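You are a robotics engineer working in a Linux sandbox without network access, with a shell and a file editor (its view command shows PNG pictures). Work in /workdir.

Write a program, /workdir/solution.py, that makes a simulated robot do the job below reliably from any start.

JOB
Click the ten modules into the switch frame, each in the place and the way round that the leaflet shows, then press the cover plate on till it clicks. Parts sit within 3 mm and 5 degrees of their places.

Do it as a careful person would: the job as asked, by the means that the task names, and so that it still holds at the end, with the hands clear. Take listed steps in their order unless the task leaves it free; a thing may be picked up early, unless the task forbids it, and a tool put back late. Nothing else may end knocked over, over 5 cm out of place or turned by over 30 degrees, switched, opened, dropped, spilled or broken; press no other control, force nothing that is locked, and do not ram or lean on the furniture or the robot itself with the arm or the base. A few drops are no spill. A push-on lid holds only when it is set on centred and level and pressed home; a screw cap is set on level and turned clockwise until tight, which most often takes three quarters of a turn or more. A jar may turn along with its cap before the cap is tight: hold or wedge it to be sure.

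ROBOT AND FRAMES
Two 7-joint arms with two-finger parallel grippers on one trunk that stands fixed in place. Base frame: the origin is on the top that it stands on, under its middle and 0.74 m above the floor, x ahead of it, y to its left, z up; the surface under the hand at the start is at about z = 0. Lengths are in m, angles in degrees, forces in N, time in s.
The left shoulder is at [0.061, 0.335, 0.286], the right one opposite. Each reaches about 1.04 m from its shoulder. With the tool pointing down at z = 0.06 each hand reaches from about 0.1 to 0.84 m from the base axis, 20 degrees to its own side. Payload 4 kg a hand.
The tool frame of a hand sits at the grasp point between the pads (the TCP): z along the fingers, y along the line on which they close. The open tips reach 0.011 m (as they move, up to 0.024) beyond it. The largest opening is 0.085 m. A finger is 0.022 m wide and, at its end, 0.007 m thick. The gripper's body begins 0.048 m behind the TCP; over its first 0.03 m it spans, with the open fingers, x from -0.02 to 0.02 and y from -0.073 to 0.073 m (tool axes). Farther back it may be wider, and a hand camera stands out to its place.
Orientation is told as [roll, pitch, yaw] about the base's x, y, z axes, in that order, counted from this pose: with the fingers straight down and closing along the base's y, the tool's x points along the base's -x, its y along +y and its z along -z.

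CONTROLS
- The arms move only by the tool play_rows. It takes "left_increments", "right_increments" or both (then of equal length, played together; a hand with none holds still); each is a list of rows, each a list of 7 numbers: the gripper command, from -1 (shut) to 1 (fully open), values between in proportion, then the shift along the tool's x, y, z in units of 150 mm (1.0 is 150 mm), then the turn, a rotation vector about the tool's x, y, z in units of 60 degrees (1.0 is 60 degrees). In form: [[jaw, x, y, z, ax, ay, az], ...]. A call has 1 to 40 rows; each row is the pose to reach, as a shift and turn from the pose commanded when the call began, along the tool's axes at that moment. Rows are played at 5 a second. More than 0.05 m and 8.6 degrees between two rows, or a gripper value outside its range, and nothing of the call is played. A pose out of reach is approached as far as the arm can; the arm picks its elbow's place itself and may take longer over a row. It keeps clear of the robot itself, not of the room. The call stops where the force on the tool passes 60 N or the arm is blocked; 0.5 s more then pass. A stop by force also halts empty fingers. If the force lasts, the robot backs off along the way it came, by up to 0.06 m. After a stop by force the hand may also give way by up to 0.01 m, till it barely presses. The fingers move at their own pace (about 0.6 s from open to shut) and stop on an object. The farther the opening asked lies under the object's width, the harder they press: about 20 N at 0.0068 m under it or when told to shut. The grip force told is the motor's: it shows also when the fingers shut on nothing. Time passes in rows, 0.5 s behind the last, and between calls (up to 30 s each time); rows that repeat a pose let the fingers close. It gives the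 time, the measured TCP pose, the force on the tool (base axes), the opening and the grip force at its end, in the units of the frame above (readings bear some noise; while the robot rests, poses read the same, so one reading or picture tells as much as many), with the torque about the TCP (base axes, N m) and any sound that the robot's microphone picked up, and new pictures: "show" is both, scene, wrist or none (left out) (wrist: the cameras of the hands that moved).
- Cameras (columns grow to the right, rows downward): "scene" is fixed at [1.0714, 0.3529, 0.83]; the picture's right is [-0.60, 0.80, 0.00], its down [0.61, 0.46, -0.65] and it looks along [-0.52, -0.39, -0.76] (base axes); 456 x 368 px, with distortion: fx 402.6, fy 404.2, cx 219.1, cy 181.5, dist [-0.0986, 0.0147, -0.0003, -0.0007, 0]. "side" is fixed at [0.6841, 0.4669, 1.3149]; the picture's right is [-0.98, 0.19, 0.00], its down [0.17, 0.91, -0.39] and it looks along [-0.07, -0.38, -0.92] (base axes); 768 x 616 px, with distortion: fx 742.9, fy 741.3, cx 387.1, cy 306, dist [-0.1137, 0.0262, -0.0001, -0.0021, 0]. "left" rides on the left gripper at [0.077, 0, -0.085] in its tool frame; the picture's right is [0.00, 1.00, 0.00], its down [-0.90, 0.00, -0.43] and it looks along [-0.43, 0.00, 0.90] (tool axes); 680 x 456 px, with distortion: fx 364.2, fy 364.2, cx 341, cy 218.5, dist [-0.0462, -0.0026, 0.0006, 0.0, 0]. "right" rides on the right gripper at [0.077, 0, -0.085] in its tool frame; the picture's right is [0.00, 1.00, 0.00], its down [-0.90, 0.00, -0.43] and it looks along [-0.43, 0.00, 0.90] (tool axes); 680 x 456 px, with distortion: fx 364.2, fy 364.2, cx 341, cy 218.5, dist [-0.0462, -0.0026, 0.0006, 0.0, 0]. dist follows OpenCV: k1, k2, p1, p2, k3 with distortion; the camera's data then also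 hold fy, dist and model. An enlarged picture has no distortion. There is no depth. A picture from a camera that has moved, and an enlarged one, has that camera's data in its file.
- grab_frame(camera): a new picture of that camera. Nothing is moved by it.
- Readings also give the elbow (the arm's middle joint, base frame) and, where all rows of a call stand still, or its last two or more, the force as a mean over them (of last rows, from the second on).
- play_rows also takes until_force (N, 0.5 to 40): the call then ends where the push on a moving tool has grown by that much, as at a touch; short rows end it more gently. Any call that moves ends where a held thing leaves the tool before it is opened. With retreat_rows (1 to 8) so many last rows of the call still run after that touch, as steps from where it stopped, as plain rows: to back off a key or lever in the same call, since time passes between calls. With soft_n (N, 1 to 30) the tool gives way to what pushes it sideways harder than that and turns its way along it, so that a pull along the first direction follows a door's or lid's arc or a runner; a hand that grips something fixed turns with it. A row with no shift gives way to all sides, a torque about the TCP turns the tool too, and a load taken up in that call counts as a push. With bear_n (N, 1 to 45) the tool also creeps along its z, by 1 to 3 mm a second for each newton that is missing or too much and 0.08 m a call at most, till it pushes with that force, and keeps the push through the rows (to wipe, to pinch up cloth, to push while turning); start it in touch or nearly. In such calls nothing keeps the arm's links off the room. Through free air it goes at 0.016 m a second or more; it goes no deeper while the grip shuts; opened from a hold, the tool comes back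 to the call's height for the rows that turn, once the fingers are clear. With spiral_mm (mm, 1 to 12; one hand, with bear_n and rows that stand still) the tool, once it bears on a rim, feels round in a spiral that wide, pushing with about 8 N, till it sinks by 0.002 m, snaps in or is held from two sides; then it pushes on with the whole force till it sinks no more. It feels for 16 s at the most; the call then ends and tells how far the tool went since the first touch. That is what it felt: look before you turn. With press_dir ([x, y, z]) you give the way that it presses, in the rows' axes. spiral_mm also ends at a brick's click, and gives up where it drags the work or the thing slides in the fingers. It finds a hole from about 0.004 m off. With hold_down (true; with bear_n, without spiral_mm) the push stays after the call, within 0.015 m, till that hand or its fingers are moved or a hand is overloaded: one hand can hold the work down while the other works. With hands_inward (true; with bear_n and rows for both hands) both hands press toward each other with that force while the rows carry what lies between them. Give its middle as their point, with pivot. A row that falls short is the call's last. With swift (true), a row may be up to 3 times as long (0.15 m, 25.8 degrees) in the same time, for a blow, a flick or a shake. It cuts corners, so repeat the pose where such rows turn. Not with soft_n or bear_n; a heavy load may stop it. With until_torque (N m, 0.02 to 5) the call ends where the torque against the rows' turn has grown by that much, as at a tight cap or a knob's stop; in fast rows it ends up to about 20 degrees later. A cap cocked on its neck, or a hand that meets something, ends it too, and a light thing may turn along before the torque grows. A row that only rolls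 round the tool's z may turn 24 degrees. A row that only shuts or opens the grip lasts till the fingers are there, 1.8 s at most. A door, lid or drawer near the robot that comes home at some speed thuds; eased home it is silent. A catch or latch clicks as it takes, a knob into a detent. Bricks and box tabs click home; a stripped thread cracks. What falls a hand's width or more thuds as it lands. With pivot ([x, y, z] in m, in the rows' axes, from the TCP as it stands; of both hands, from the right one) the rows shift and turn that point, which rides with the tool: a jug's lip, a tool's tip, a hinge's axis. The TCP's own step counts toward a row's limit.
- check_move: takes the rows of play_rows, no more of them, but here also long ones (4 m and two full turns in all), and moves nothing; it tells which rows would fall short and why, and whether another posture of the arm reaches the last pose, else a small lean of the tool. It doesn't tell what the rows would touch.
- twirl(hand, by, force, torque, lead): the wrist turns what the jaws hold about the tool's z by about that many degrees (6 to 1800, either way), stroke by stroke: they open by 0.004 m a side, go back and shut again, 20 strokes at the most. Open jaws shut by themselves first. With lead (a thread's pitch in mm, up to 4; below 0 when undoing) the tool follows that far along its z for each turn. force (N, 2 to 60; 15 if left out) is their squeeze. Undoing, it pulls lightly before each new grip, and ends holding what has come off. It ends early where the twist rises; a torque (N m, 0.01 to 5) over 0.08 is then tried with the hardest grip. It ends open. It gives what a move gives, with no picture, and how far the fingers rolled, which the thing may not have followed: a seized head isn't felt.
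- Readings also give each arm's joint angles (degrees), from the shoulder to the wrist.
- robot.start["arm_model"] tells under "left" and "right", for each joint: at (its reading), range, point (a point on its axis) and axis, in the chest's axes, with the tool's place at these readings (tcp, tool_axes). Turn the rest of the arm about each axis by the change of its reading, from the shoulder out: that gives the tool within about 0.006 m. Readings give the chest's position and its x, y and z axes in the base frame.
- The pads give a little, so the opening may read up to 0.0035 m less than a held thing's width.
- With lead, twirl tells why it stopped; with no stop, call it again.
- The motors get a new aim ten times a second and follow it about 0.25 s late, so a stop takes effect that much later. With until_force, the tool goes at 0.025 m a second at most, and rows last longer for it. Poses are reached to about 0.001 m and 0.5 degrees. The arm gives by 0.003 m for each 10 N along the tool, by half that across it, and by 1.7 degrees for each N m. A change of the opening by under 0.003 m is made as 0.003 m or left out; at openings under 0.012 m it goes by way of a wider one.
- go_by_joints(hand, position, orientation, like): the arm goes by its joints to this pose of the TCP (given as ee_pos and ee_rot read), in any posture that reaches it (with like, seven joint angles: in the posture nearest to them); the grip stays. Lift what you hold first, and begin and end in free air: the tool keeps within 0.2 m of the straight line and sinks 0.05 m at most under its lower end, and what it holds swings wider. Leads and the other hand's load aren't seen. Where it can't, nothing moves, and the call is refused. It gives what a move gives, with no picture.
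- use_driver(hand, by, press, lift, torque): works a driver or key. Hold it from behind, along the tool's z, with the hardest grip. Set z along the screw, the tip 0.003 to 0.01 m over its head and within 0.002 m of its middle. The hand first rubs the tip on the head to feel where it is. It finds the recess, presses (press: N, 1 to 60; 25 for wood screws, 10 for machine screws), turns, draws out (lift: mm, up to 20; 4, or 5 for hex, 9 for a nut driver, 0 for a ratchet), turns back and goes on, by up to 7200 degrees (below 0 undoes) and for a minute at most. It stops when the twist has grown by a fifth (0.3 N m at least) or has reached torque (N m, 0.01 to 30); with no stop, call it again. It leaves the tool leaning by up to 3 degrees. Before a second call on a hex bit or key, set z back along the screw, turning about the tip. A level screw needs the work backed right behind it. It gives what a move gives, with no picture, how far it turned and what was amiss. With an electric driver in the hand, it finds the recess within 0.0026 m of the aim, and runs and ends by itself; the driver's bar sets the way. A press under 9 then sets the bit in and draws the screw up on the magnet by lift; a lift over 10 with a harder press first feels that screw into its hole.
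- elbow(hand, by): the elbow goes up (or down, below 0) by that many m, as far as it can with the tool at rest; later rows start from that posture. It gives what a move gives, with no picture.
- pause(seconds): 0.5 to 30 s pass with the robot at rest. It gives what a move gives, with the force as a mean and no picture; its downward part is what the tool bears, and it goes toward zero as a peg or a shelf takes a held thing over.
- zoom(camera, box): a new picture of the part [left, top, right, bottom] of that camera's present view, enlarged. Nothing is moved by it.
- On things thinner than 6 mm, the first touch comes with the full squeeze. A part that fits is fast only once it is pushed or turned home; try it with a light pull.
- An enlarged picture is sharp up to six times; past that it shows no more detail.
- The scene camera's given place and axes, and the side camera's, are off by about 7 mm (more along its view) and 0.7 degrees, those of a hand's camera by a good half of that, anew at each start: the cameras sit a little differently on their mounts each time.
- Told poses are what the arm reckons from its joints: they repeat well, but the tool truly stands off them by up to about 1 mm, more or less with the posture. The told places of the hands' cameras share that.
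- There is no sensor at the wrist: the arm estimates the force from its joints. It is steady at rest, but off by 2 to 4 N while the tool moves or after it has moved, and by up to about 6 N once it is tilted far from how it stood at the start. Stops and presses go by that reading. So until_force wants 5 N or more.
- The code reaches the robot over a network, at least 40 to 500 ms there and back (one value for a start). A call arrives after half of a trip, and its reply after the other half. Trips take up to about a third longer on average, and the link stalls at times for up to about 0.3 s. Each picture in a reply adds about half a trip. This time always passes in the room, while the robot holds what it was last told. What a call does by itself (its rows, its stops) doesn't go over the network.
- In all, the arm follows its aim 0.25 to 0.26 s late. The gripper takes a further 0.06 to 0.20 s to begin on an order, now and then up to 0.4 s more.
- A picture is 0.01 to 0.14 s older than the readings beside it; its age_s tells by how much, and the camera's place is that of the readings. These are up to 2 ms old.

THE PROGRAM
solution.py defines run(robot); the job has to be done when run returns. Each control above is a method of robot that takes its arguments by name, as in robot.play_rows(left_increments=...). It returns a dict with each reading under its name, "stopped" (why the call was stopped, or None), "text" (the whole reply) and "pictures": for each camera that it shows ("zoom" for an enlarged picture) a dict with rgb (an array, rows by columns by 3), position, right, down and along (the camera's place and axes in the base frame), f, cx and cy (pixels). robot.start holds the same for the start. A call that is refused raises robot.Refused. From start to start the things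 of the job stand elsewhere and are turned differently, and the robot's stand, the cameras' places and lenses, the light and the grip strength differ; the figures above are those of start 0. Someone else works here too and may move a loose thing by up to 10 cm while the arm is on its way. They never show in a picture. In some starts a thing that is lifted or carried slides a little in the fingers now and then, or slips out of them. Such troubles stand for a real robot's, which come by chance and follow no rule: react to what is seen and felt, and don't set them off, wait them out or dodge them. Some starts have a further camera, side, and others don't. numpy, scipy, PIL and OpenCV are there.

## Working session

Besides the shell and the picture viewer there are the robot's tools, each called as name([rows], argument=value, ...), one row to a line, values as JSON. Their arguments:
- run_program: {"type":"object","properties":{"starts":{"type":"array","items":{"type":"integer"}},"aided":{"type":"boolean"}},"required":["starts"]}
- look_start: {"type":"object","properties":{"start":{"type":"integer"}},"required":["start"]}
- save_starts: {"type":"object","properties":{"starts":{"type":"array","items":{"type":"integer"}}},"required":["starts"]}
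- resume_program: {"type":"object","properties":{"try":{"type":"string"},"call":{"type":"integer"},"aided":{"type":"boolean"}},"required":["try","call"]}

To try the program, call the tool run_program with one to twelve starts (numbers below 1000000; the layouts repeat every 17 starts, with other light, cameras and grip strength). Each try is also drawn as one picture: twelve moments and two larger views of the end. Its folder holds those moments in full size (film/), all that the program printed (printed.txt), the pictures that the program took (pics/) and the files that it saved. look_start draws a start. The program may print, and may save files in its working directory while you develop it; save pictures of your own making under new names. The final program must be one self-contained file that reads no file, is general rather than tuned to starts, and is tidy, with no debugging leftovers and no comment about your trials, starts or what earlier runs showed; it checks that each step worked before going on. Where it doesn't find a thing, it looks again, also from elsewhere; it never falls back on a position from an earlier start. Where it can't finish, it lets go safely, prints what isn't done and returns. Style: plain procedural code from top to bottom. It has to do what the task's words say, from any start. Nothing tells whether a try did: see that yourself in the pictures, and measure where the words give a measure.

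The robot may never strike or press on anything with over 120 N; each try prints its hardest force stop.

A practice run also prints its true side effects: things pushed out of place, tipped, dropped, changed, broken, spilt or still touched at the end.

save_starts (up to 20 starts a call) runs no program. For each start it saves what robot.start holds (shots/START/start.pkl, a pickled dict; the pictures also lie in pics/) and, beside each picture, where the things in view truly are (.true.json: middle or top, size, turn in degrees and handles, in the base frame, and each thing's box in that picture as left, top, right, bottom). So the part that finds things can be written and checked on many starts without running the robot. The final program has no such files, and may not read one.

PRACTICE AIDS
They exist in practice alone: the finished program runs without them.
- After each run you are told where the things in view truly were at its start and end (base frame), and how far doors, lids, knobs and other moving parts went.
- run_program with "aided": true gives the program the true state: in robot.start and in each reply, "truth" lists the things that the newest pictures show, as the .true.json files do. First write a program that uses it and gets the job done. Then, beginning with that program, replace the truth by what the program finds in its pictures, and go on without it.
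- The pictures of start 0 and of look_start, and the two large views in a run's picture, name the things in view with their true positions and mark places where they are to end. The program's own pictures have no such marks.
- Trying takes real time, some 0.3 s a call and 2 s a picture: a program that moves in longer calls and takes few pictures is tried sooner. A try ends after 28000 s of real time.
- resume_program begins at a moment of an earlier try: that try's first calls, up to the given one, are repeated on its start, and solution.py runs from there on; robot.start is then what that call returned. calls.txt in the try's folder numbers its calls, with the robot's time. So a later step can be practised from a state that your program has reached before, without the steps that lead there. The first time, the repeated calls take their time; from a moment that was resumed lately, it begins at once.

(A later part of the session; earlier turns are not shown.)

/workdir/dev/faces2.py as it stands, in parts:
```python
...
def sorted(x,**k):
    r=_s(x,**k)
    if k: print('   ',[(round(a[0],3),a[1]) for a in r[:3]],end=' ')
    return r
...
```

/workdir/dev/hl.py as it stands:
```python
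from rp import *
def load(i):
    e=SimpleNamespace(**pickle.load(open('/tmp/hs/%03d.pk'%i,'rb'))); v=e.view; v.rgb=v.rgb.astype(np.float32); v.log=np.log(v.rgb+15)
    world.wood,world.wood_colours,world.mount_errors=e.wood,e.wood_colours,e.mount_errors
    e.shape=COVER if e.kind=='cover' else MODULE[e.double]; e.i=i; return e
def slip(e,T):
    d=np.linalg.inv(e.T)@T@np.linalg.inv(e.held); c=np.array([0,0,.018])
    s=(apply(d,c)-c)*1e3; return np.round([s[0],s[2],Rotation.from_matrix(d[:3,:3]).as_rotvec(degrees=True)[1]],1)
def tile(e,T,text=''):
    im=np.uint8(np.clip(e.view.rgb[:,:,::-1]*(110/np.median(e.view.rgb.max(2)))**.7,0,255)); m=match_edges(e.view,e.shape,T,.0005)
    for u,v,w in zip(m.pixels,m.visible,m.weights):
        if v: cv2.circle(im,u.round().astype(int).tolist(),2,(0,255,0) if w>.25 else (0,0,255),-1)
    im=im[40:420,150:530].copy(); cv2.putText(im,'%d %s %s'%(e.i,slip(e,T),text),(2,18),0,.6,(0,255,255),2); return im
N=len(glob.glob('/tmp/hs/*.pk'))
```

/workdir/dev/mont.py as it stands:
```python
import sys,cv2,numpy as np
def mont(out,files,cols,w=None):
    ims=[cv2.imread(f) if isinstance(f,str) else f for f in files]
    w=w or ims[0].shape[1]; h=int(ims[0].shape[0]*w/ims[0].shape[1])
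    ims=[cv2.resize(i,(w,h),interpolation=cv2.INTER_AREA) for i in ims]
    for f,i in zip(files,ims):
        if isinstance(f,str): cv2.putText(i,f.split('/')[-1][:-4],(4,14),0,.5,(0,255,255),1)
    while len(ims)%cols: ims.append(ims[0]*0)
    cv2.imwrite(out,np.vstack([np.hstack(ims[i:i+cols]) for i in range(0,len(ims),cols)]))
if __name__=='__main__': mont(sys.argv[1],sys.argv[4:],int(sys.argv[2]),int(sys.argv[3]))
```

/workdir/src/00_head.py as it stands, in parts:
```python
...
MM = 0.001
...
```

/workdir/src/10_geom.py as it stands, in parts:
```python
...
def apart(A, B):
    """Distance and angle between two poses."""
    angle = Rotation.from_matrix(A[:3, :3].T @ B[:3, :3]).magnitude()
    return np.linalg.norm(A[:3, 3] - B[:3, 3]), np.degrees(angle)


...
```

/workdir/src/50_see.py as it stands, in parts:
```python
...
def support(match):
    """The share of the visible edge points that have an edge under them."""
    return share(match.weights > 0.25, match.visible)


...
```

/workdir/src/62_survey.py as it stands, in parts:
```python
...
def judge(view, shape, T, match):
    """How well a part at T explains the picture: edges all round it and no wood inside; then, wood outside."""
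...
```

```bash
cd /workdir && cat > /tmp/d.py <<'E'
import sys; sys.path.insert(0,'/workdir/dev')
from hl import *
from mont import mont
cand={**pickle.load(open('/tmp/cand0.pk','rb')),**pickle.load(open('/tmp/cand1.pk','rb'))}
def ev(m): return np.sum(np.minimum(m.weights[m.visible]/.6,1)-.5)
ims=[]
for i in sorted(cand):
    e=load(i); res=cand[i]
    old=max(res,key=lambda r:r[2]+support(r[1])); new=max(res,key=lambda r:ev(r[1])); mix=max(res,key=lambda r:r[2]+support(r[1])+ev(r[1])/30)
    print(i,e.kind,e.way,'old',slip(e,old[0]),'%.1f'%ev(old[1]),'| new',slip(e,new[0]),'%.1f %.2f'%(ev(new[1]),new[2]+support(new[1])),'| mix',slip(e,mix[0]),'%.1f'%ev(mix[1]),'| first %.1f'%ev(res[0][1]))
    if apart(old[0],mix[0])[1]>2 or apart(new[0],mix[0])[1]>2: ims+=[tile(e,old[0],'old'),tile(e,new[0],'new'),tile(e,mix[0],'mix')]
for k in range(0,len(ims),30): mont('/tmp/m%d.png'%(k//30+1),ims[k:k+30],6,300)
print(len(ims))
E
python3 /tmp/d.py
```

```text
1 None side old [-0.8  2.3  2.1] 30.3 | new [-0.8  2.3  2.1] 30.3 2.00 | mix [-0.8  2.3  2.1] 30.3 | first 18.6
23 None side old [ 0.3  1.9 -2.5] 35.6 | new [-0.2  3.4  1. ] 58.9 1.70 | mix [-0.2  3.4  1. ] 58.9 | first 35.6
24 light switch upright old [  4.2  -1.3 -29.3] 14.3 | new [ 0.3  1.8 -2.2] 32.2 1.95 | mix [ 0.3  1.8 -2.2] 32.2 | first 19.3
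32 None side old [-0.6  1.  -1. ] 7.1 | new [-7.7  0.3 20.7] 33.2 1.32 | mix [-7.7  0.3 20.7] 33.2 | first 9.0
61 light switch upright old [  0.6   3.7 -29.5] 22.8 | new [-0.7  3.3  0.5] 35.0 1.85 | mix [-0.7  3.3  0.5] 35.0 | first 24.1
68 None end old [-8.6  8.3 11.9] 19.4 | new [-8.6  8.3 11.9] 19.4 1.89 | mix [-8.6  8.3 11.9] 19.4 | first 13.7
76 None side old [-0.4 -0.5  0. ] 31.4 | new [ 0.8  1.8 15.2] 40.4 1.18 | mix [-0.4 -0.5  0. ] 31.4 | first 31.4
77 None side old [ 0.1 -1.  -0.5] 27.6 | new [ 0.1  3.5 15.7] 43.5 1.29 | mix [ 0.1  3.5 15.7] 43.5 | first 27.6
78 light switch upright old [-1.   0.7  4.3] 25.8 | new [-1.   0.7  4.3] 25.8 1.92 | mix [-1.   0.7  4.3] 25.8 | first 24.3
149 None side old [-1.8  5.8 14.5] 25.8 | new [-3.6  7.1  6.2] 35.7 1.99 | mix [-3.6  7.1  6.2] 35.7 | first -1.9
164 charger upright old [ -2.2   1.3 -20. ] 16.0 | new [ -2.4   2.5 -30. ] 29.9 1.97 | mix [ -2.4   2.5 -30. ] 29.9 | first 14.9
168 charger upright old [  1.1  -2.9 -12.8] 21.4 | new [  0.7  -2.4 -17.2] 22.5 1.96 | mix [  0.7  -2.4 -17.2] 22.5 | first -1.1
172 power switch upright old [-0.6  4.4 -4.6] 37.0 | new [-0.6  4.4 -4.6] 37.0 2.00 | mix [-0.6  4.4 -4.6] 37.0 | first 18.9
176 None side old [ 0.8  2.  -2.7] 24.8 | new [ 4.2  0.4 14.2] 32.9 1.32 | mix [ 0.7  1.9 -1.5] 26.9 | first 15.8
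177 charger upright old [0.1 3.2 0.3] 34.9 | new [0.1 3.2 0.3] 34.9 1.95 | mix [0.1 3.2 0.3] 34.9 | first 15.1
192 None side old [ 0.4 -0.1 -0.8] 28.6 | new [-3.5  9.4 12.8] 38.0 1.20 | mix [ 0.4 -0.1 -0.8] 28.6 | first 28.6
195 None side old [ 0.7 -0.1 -0.8] 36.5 | new [-0.   1.6  1.3] 45.3 1.70 | mix [-0.   1.6  1.3] 45.3 | first 36.5
201 charger upright old [ -4.2   3.7 -24.4] 23.4 | new [ -4.2   3.7 -24.4] 23.4 1.78 | mix [ -4.2   3.7 -24.4] 23.4 | first 18.7
202 charger upright old [ 1.3 -3.5 24.9] 36.2 | new [ 1.3 -3.5 24.9] 36.2 1.95 | mix [ 1.3 -3.5 24.9] 36.2 | first 10.4
243 light switch upright old [  2.3   0.1 -31.6] 19.4 | new [ 0.9  0.4 -0.7] 32.0 1.83 | mix [ 0.9  0.4 -0.7] 32.0 | first 21.4
265 None side old [-0.2  3.9 -7.6] 41.2 | new [-0.2  3.9 -7.6] 41.2 1.91 | mix [-0.2  3.9 -7.6] 41.2 | first -1.3
269 None side old [-1.6  4.9 14.6] 24.5 | new [-3.4  7.8 29.3] 31.1 1.93 | mix [-3.4  7.8 29.3] 31.1 | first 12.6
309 light switch upright old [  1.7   0.5 -36.5] 19.8 | new [-1.2  2.3  3.4] 25.5 1.77 | mix [-1.2  2.3  3.4] 25.5 | first 23.5
310 light switch upright old [-1.9  0.3 36.4] 25.2 | new [-1.9  0.3 36.4] 25.2 1.70 | mix [-1.9  0.3 36.4] 25.2 | first 16.3
311 light switch upright old [-0.9  2.6  2.9] 31.1 | new [-0.9  2.6  2.9] 31.1 1.97 | mix [-0.9  2.6  2.9] 31.1 | first 28.5
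313 None side old [-9.1  9.6 13.2] 26.3 | new [-7.4  8.1 29.9] 27.4 1.80 | mix [-9.1  9.6 13.2] 26.3 | first 13.1
342 None side old [-1.4  5.4 25.3] 25.5 | new [-3.1  6.3  8.4] 29.2 1.84 | mix [-1.4  5.4 25.3] 25.5 | first 11.3
360 light switch upright old [  1.1   4.4 -35.6] 18.7 | new [-0.   2.3  2.4] 30.0 1.67 | mix [-0.   2.3  2.4] 30.0 | first 13.3
361 light switch upright old [ 0.3 -0.1  0.6] 18.4 | new [ 0.3 -0.1  0.6] 18.4 1.71 | mix [ 0.3 -0.1  0.6] 18.4 | first 18.3
365 light switch upright old [  3.3  -0.1 -34.4] 16.6 | new [ -8.5   4.7 -33.6] 24.1 1.42 | mix [-0.4  0.5  2.6] 20.5 | first 20.5
366 light switch upright old [-1.8  3.7 -1.9] 17.7 | new [-1.   0.9 33.5] 22.3 1.69 | mix [-1.   0.9 33.5] 22.3 | first 13.7
367 light switch upright old [  1.1  -0.5 -15.1] 13.4 | new [-2.9  3.6  2.6] 16.3 1.64 | mix [-2.9  3.6  2.6] 16.3 | first 15.9
372 light switch upright old [  3.3  -0.8 -34.8] 22.3 | new [ -8.5   4.6 -35.1] 27.4 1.50 | mix [  3.   -0.4 -34.9] 22.4 | first 13.7
373 light switch upright old [-1.8  3.9 -2. ] 19.3 | new [-1.8  3.9 -2. ] 19.3 1.75 | mix [-1.8  3.9 -2. ] 19.3 | first 17.4
388 blank upright old [ 1.8 -1.3 -1.3] 32.8 | new [ 1.8 -1.3 -1.3] 32.8 1.97 | mix [ 1.8 -1.3 -1.3] 32.8 | first 22.1
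399 light switch upright old [  3.4  -0.1 -34.4] 18.1 | new [-0.1  1.9  1.2] 24.4 1.61 | mix [-0.1  1.9  1.2] 24.4 | first 14.4
401 light switch upright old [-2.9  4.   4.1] 17.7 | new [-2.4  3.4 -0.1] 18.3 1.70 | mix [-2.4  3.4 -0.1] 18.3 | first 16.5
407 light switch upright old [ 0.1  2.6 -3.7] 33.0 | new [ 0.1  2.7 -3.9] 33.0 1.99 | mix [ 0.1  2.6 -3.7] 33.0 | first 16.9
411 None side old [-1.6  3.6 24.7] 24.1 | new [0.3 0.3 6.2] 30.2 1.86 | mix [0.3 0.3 6.2] 30.2 | first 17.2
412 None side old [1.6 4.5 0.1] 15.3 | new [ 5.5  2.5 15.4] 24.0 1.31 | mix [1.6 4.5 0.1] 15.3 | first 3.9
480 light switch upright old [-1.2  2.8  3.6] 31.1 | new [-1.2  2.8  3.6] 31.1 1.96 | mix [-1.2  2.8  3.6] 31.1 | first 26.0
508 None side old [-0.4  1.4  3.7] 19.5 | new [ 11.3   6.8 -28.2] 26.2 0.80 | mix [-0.4  1.4  3.7] 19.5 | first 21.0
513 None side old [-8.4  9.  22.2] 25.7 | new [-3.6  1.6 -4. ] 33.5 1.80 | mix [-3.6  1.6 -4. ] 33.5 | first 8.8
518 socket upright old [ 1.1  2.7 -0.8] 44.2 | new [ 0.9  3.1 -1. ] 45.5 1.99 | mix [ 0.9  3.1 -1. ] 45.5 | first 15.6
529 None side old [-0.8  2.1 -1.8] 29.1 | new [-0.7  3.6  3.6] 54.8 1.63 | mix [-0.7  3.6  3.6] 54.8 | first 29.3
530 light switch upright old [-0.6  3.  -3.4] 35.6 | new [-3.8  3.6  2.9] 35.8 1.83 | mix [-0.6  3.  -3.4] 35.6 | first 16.9
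533 None side old [-1.4  0.8 -5. ] 28.7 | new [ 2.9 -0.4 25.5] 34.6 0.97 | mix [-1.2  0.4 -4.8] 29.2 | first 13.8
538 None side old [ 1.8  0.7 -2.6] 29.0 | new [ 6.4 -2.4 12.9] 41.6 1.40 | mix [ 1.8  0.7 -2.6] 29.0 | first 14.5
543 charger upright old [ 0.6  2.8 -0.7] 38.1 | new [ 0.8  2.5 -0. ] 38.3 2.00 | mix [ 0.8  2.5 -0. ] 38.3 | first 17.3
553 None side old [ 0.4  0.1 -0.1] 24.5 | new [-3.8  9.8 11.8] 44.8 1.39 | mix [-3.8  9.8 11.8] 44.8 | first 24.5
579 None side old [-1.2  5.  23.4] 23.3 | new [ 1.1 -0.2 29.5] 26.9 1.73 | mix [-1.2  5.  23.4] 23.3 | first 19.4
620 None side old [-0.3  0.7 -0.4] 27.8 | new [-4.1  9.9 12.7] 41.0 1.19 | mix [-0.3  0.7 -0.4] 27.8 | first 27.8
622 socket upright old [ 0.8  2.1 -9.1] 30.1 | new [ 0.7 -0.3 -3.2] 30.8 1.87 | mix [ 0.8  2.1 -9.1] 30.1 | first 30.8
623 socket upright old [-0.4  0.8  4.2] 36.0 | new [-0.4  0.8  4.2] 36.0 1.98 | mix [-0.4  0.8  4.2] 36.0 | first 30.0
624 socket upright old [-0.3  0.3  5.1] 35.5 | new [-0.3  0.3  5.1] 35.5 1.97 | mix [-0.3  0.3  5.1] 35.5 | first 26.7
625 socket upright old [-0.   2.6 -4.2] 28.8 | new [-0.2 -0.6  8.5] 36.7 1.92 | mix [-0.2 -0.6  8.5] 36.7 | first 28.8
626 socket upright old [-0.9 -2.9 12.1] 32.0 | new [-0.9 -2.9 12.1] 32.0 1.96 | mix [-0.9 -2.9 12.1] 32.0 | first 25.9
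627 socket upright old [-0.5  2.2 -1. ] 31.7 | new [-0.5  2.2 -1. ] 31.7 1.99 | mix [-0.5  2.2 -1. ] 31.7 | first 29.6
108
```

```bash
cd /workdir && cat > /tmp/d.py <<'E'
import sys; sys.path.insert(0,'/workdir/dev')
from hl import *
from mont import mont
cand={**pickle.load(open('/tmp/cand0.pk','rb')),**pickle.load(open('/tmp/cand1.pk','rb'))}
def explained(m):
    w=np.minimum(m.weights/.6,1)[m.visible]; n=m.normals[m.visible]; p=m.pixels[m.visible]
    t=p+n*(m.targets[m.visible]-np.sum(p*n,1))[:,None]
    d=(t[:,None]-t)/m.scale/MM
    across=np.abs(np.sum(d*n,2)); 
    same=(across<.4)*np.maximum(1-np.linalg.norm(d,axis=2)/3,0)
    return np.sum(w/same.sum(1))
ims=[]
for i in sorted(cand):
    e=load(i); res=cand[i]
    seen=[]; R=[]
    for T,m,j in res:
        if any(apart(T,S)[0]<.0002 and apart(T,S)[1]<.3 for S in seen): continue
        seen.append(T); R.append((T,m,j,judge(e.view,e.shape,T,m)[1],explained(m),slip(e,T)))
    cand[i]=R
    old=max(R,key=lambda r:r[2]+support(r[1])); new=max(R,key=lambda r:r[2]+r[3]+.7*support(r[1])+r[4]/60)
    f=lambda r:'%s j %.2f o %.2f s %.2f x %.0f'%(r[5],r[2],(r[3]-.3*support(r[1]))*2,support(r[1]),r[4])
    print(i,e.kind,e.way,'old',f(old),'| new',f(new) if new is not old else '','| first',f(R[0]))
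    if apart(old[0],new[0])[1]>2: ims+=[tile(e,old[0],'old'),tile(e,new[0],'new')]
for k in range(0,len(ims),24): mont('/tmp/m%d.png'%(k//24+1),ims[k:k+24],6,300)
print(len(ims)); pickle.dump(cand,open('/tmp/cand.pk','wb'))
E
python3 /tmp/d.py
```

```text
1 None side old [-0.8  2.3  2.1] j 1.00 o 0.56 s 1.00 x 33 | new  | first [ 0.4 -0.5 -0.7] j 0.00 o 0.56 s 1.00 x 32
23 None side old [ 0.3  1.9 -2.5] j 0.70 o 0.53 s 1.00 x 61 | new [-0.2  3.4  1. ] j 0.70 o 0.53 s 1.00 x 62 | first [ 0.3  1.9 -2.5] j 0.70 o 0.53 s 1.00 x 61
24 light switch upright old [  4.2  -1.3 -29.3] j 0.98 o 0.06 s 1.00 x 29 | new [ 0.3  1.8 -2.2] j 0.95 o 0.05 s 1.00 x 61 | first [-0.2  0.5  0.5] j 0.87 o 0.04 s 0.76 x 43
32 None side old [-0.6  1.  -1. ] j 1.00 o 0.69 s 0.67 x 39 | new  | first [-1.6  1.4  3.5] j 0.94 o 0.68 s 0.64 x 39
61 light switch upright old [  0.6   3.7 -29.5] j 0.95 o 0.08 s 0.96 x 34 | new [-0.7  3.3  0.5] j 0.91 o 0.06 s 0.94 x 70 | first [-1.   2.1  2.9] j 0.88 o 0.06 s 0.80 x 60
68 None end old [-8.6  8.3 11.9] j 0.94 o 0.76 s 0.95 x 33 | new [-8.   8.3  4.4] j 0.88 o 0.74 s 0.95 x 38 | first [-1.7  2.2  1.9] j 0.82 o 0.89 s 0.89 x 32
76 None side old [-0.4 -0.5  0. ] j 0.70 o 0.68 s 1.00 x 61 | new  | first [-0.4 -0.5  0. ] j 0.70 o 0.68 s 1.00 x 61
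77 None side old [ 0.1 -1.  -0.5] j 0.70 o 0.59 s 1.00 x 58 | new  | first [ 0.1 -1.  -0.5] j 0.70 o 0.59 s 1.00 x 58
78 light switch upright old [-1.   0.7  4.3] j 0.94 o 0.34 s 0.98 x 53 | new  | first [-0.5 -0.5  0.2] j 0.82 o 0.40 s 0.84 x 59
149 None side old [-1.8  5.8 14.5] j 0.99 o 0.84 s 1.00 x 39 | new [-3.6  7.1  6.2] j 0.99 o 0.97 s 1.00 x 69 | first [ 0.5 -0.3  1. ] j 0.20 o 0.95 s 0.48 x 30
164 charger upright old [ -2.2   1.3 -20. ] j 1.00 o 0.41 s 1.00 x 32 | new [-2.8  2.8 -6.1] j 0.88 o 0.40 s 0.96 x 60 | first [-0.2 -0.7 -1.8] j 0.55 o 0.41 s 0.73 x 47
168 charger upright old [  1.1  -2.9 -12.8] j 0.98 o 0.44 s 1.00 x 42 | new  | first [ 0.3 -0.4 -2.9] j 0.40 o 0.17 s 0.50 x 33
172 power switch upright old [-0.6  4.4 -4.6] j 1.00 o 0.00 s 1.00 x 68 | new  | first [ 0.4  0.4 -2.2] j 0.87 o 0.00 s 0.75 x 48
176 None side old [ 0.8  2.  -2.7] j 1.00 o 0.70 s 0.95 x 56 | new [ 0.7  1.9 -1.5] j 1.00 o 0.70 s 0.95 x 58 | first [0.5 1.3 2. ] j 0.93 o 0.70 s 0.77 x 46
177 charger upright old [0.1 3.2 0.3] j 1.00 o 0.43 s 0.95 x 59 | new [-0.3  3.6 -0.9] j 0.98 o 0.44 s 0.95 x 61 | first [-0.4  2.   2.4] j 0.71 o 0.44 s 0.64 x 51
192 None side old [ 0.4 -0.1 -0.8] j 0.70 o 0.81 s 0.98 x 59 | new  | first [ 0.4 -0.1 -0.8] j 0.70 o 0.81 s 0.98 x 59
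195 None side old [ 0.7 -0.1 -0.8] j 0.70 o 0.41 s 1.00 x 61 | new [0.1 1.9 3.3] j 0.70 o 0.43 s 1.00 x 63 | first [ 0.7 -0.1 -0.8] j 0.70 o 0.41 s 1.00 x 61
201 charger upright old [ -4.2   3.7 -24.4] j 0.79 o 0.47 s 0.98 x 37 | new [ 0.2  0.1 -1.1] j 0.88 o 0.46 s 0.83 x 44 | first [-1.7  1.4  3.7] j 0.84 o 0.45 s 0.78 x 48
202 charger upright old [ 1.3 -3.5 24.9] j 0.96 o 0.49 s 0.99 x 60 | new  | first [-0.1 -0.1 -0.2] j 0.55 o 0.47 s 0.72 x 22
243 light switch upright old [  2.3   0.1 -31.6] j 0.90 o 0.45 s 0.94 x 30 | new [ 0.9  0.4 -0.7] j 0.88 o 0.43 s 0.95 x 56 | first [-0.3  0.8  2.9] j 0.86 o 0.42 s 0.78 x 49
265 None side old [-0.2  3.9 -7.6] j 0.99 o 0.92 s 0.92 x 79 | new [ 0.2  3.  -8.1] j 0.98 o 0.93 s 0.92 x 80 | first [1.2 1.6 1.2] j 0.87 o 0.99 s 0.48 x 38
269 None side old [-1.6  4.9 14.6] j 1.00 o 0.71 s 1.00 x 36 | new [-0.7  3.2  7. ] j 0.96 o 0.93 s 1.00 x 60 | first [ 1.5 -2.   4.4] j 0.45 o 0.97 s 0.70 x 43
309 light switch upright old [  1.7   0.5 -36.5] j 0.90 o 0.27 s 0.92 x 30 | new [-1.2  2.3  3.4] j 0.83 o 0.60 s 0.94 x 54 | first [-0.3  0.3  1. ] j 0.79 o 0.62 s 0.90 x 54
310 light switch upright old [-1.9  0.3 36.4] j 0.83 o 0.98 s 0.87 x 59 | new  | first [-0.  -0.4 -1.1] j 0.81 o 0.63 s 0.84 x 26
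311 light switch upright old [-0.9  2.6  2.9] j 0.98 o 0.20 s 0.99 x 61 | new  | first [0.2 0.7 1.9] j 0.78 o 0.23 s 0.90 x 64
313 None side old [-9.1  9.6 13.2] j 0.96 o 0.65 s 1.00 x 41 | new [-1.6  0.7 -2.6] j 0.82 o 0.98 s 0.93 x 55 | first [0.2 0.4 0.9] j 0.33 o 0.86 s 0.72 x 45
342 None side old [-1.4  5.4 25.3] j 1.00 o 0.87 s 1.00 x 36 | new [-1.3  5.8  5.9] j 0.82 o 0.96 s 0.97 x 61 | first [-0.4  0.2  4.3] j 0.20 o 0.88 s 0.67 x 43
360 light switch upright old [  1.1   4.4 -35.6] j 0.86 o 0.34 s 0.88 x 30 | new [-0.   2.3  2.4] j 0.79 o 0.25 s 0.88 x 67 | first [-0.5  0.8  3.1] j 0.87 o 0.31 s 0.77 x 43
361 light switch upright old [ 0.3 -0.1  0.6] j 0.84 o 0.45 s 0.87 x 30 | new  | first [ 0.4  0.  -1.3] j 0.83 o 0.45 s 0.85 x 31
365 light switch upright old [  3.3  -0.1 -34.4] j 0.82 o 0.38 s 0.86 x 28 | new [-0.4  0.5  2.6] j 0.84 o 0.29 s 0.77 x 56 | first [-0.4  0.5  2.6] j 0.84 o 0.29 s 0.77 x 56
366 light switch upright old [-1.8  3.7 -1.9] j 0.84 o 0.45 s 0.88 x 29 | new [-1.   0.9 33.5] j 0.82 o 0.42 s 0.87 x 59 | first [ 0.2  0.3 -2.2] j 0.76 o 0.48 s 0.78 x 25
367 light switch upright old [  1.1  -0.5 -15.1] j 0.85 o 0.59 s 0.82 x 29 | new  | first [-0.2 -0.2 -0.6] j 0.80 o 0.57 s 0.81 x 29
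372 light switch upright old [  3.3  -0.8 -34.8] j 0.94 o 0.39 s 0.98 x 32 | new [-0.3  1.9  2.5] j 0.79 o 0.26 s 0.88 x 64 | first [-0.5 -0.1  2.7] j 0.88 o 0.33 s 0.75 x 43
373 light switch upright old [-1.8  3.9 -2. ] j 0.87 o 0.45 s 0.88 x 31 | new [-1.2  2.3 34.1] j 0.87 o 0.40 s 0.72 x 47 | first [ 0.4 -0.  -2.3] j 0.84 o 0.48 s 0.85 x 27
388 blank upright old [ 1.8 -1.3 -1.3] j 0.98 o 0.46 s 0.99 x 56 | new  | first [-0.1 -0.1  2.8] j 0.91 o 0.45 s 0.79 x 47
399 light switch upright old [  3.4  -0.1 -34.4] j 0.87 o 0.34 s 0.92 x 28 | new [-0.1  1.9  1.2] j 0.76 o 0.28 s 0.85 x 54 | first [-0.2 -0.1  2.8] j 0.91 o 0.30 s 0.75 x 43
401 light switch upright old [-2.9  4.   4.1] j 0.82 o 0.62 s 0.88 x 29 | new [-2.   1.4 36. ] j 0.86 o 0.98 s 0.77 x 48 | first [-0.2 -0.3 -0.5] j 0.82 o 0.63 s 0.85 x 26
407 light switch upright old [ 0.1  2.7 -3.9] j 0.99 o 0.03 s 1.00 x 60 | new  | first [ 0.4  0.2 -1.4] j 0.87 o 0.03 s 0.75 x 46
411 None side old [-1.6  3.6 24.7] j 0.98 o 0.99 s 1.00 x 34 | new [0.3 0.3 6.2] j 0.86 o 0.99 s 1.00 x 59 | first [0.6 0.1 3.6] j 0.49 o 0.99 s 0.76 x 46
412 None side old [1.6 4.5 0.1] j 1.00 o 0.98 s 0.97 x 31 | new [1.9 3.9 0.1] j 1.00 o 0.99 s 0.97 x 31 | first [ 0.4 -0.2 -0.8] j 0.66 o 0.76 s 0.70 x 20
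480 light switch upright old [-1.2  2.8  3.6] j 0.99 o 0.24 s 0.97 x 62 | new  | first [0.  0.4 0.2] j 0.82 o 0.38 s 0.90 x 61
508 None side old [-0.4  1.4  3.7] j 1.00 o 0.98 s 0.81 x 49 | new [-0.7  1.8  3.5] j 1.00 o 0.98 s 0.81 x 49 | first [-1.6  1.4 -1.7] j 0.52 o 0.92 s 0.83 x 52
513 None side old [-8.4  9.  22.2] j 0.94 o 0.83 s 0.97 x 40 | new [-3.6  1.6 -4. ] j 0.80 o 0.99 s 1.00 x 62 | first [-0.   0.2  0.9] j 0.15 o 0.71 s 0.67 x 40
518 socket upright old [ 1.1  2.7 -0.8] j 1.00 o 0.00 s 1.00 x 73 | new [ 0.9  3.1 -1. ] j 0.99 o 0.00 s 1.00 x 76 | first [ 1.6 -0.1  0.8] j 0.79 o 0.00 s 0.73 x 46
529 None side old [-0.8  2.1 -1.8] j 0.70 o 0.28 s 1.00 x 60 | new [-1.7  5.6  5.3] j 0.69 o 0.27 s 1.00 x 62 | first [-0.3  1.2 -2.1] j 0.69 o 0.28 s 1.00 x 60
530 light switch upright old [-0.6  3.  -3.4] j 0.99 o 0.03 s 1.00 x 65 | new  | first [ 0.3 -0.6 -1.5] j 0.87 o 0.03 s 0.75 x 46
533 None side old [-1.4  0.8 -5. ] j 1.00 o 0.68 s 0.99 x 61 | new [-1.2  0.4 -4.8] j 1.00 o 0.68 s 0.99 x 61 | first [-0.7  0.9  3.9] j 0.41 o 0.58 s 0.77 x 45
538 None side old [ 1.8  0.7 -2.6] j 0.98 o 0.25 s 1.00 x 59 | new  | first [1.4 0.5 1.9] j 0.84 o 0.25 s 0.77 x 44
543 charger upright old [ 0.6  2.8 -0.7] j 1.00 o 0.43 s 1.00 x 63 | new [ 0.8  2.5 -0. ] j 1.00 o 0.43 s 1.00 x 72 | first [0.3 1.6 2.7] j 0.79 o 0.43 s 0.73 x 52
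553 None side old [ 0.4  0.1 -0.1] j 0.70 o 0.78 s 0.95 x 55 | new  | first [ 0.4  0.1 -0.1] j 0.70 o 0.78 s 0.95 x 55
579 None side old [-1.2  5.  23.4] j 0.94 o 0.84 s 1.00 x 35 | new [-0.9  4.5 13.3] j 0.92 o 0.86 s 1.00 x 36 | first [ 0.1 -0.4  4.5] j 0.68 o 0.90 s 0.75 x 40
620 None side old [-0.3  0.7 -0.4] j 0.70 o 0.42 s 0.98 x 57 | new  | first [-0.3  0.7 -0.4] j 0.70 o 0.42 s 0.98 x 57
622 socket upright old [ 0.8  2.1 -9.1] j 0.98 o 0.00 s 0.98 x 47 | new [-3.1  3.8  0.4] j 0.89 o 0.00 s 0.85 x 64 | first [ 0.7 -0.3 -3.2] j 0.93 o 0.01 s 0.94 x 52
623 socket upright old [-0.4  0.8  4.2] j 0.98 o 0.00 s 1.00 x 70 | new  | first [-0.2  0.3 -0. ] j 0.91 o 0.00 s 0.94 x 51
624 socket upright old [-0.3  0.3  5.1] j 0.97 o 0.00 s 1.00 x 69 | new  | first [-0.3  0.7 -0.3] j 0.96 o 0.00 s 0.99 x 48
625 socket upright old [-0.   2.6 -4.2] j 0.96 o 0.02 s 0.97 x 46 | new [-0.4 -0.2  8.2] j 0.95 o 0.02 s 0.96 x 71 | first [-0.   2.6 -4.2] j 0.96 o 0.02 s 0.97 x 46
626 socket upright old [-0.9 -2.9 12.1] j 1.00 o 0.99 s 0.96 x 64 | new  | first [-0.1  0.4 -1.9] j 0.92 o 0.83 s 0.95 x 42
627 socket upright old [-0.5  2.2 -1. ] j 0.99 o 0.00 s 1.00 x 49 | new  | first [ 0.6 -0.2 -1.3] j 0.99 o 0.00 s 0.98 x 45
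52
```

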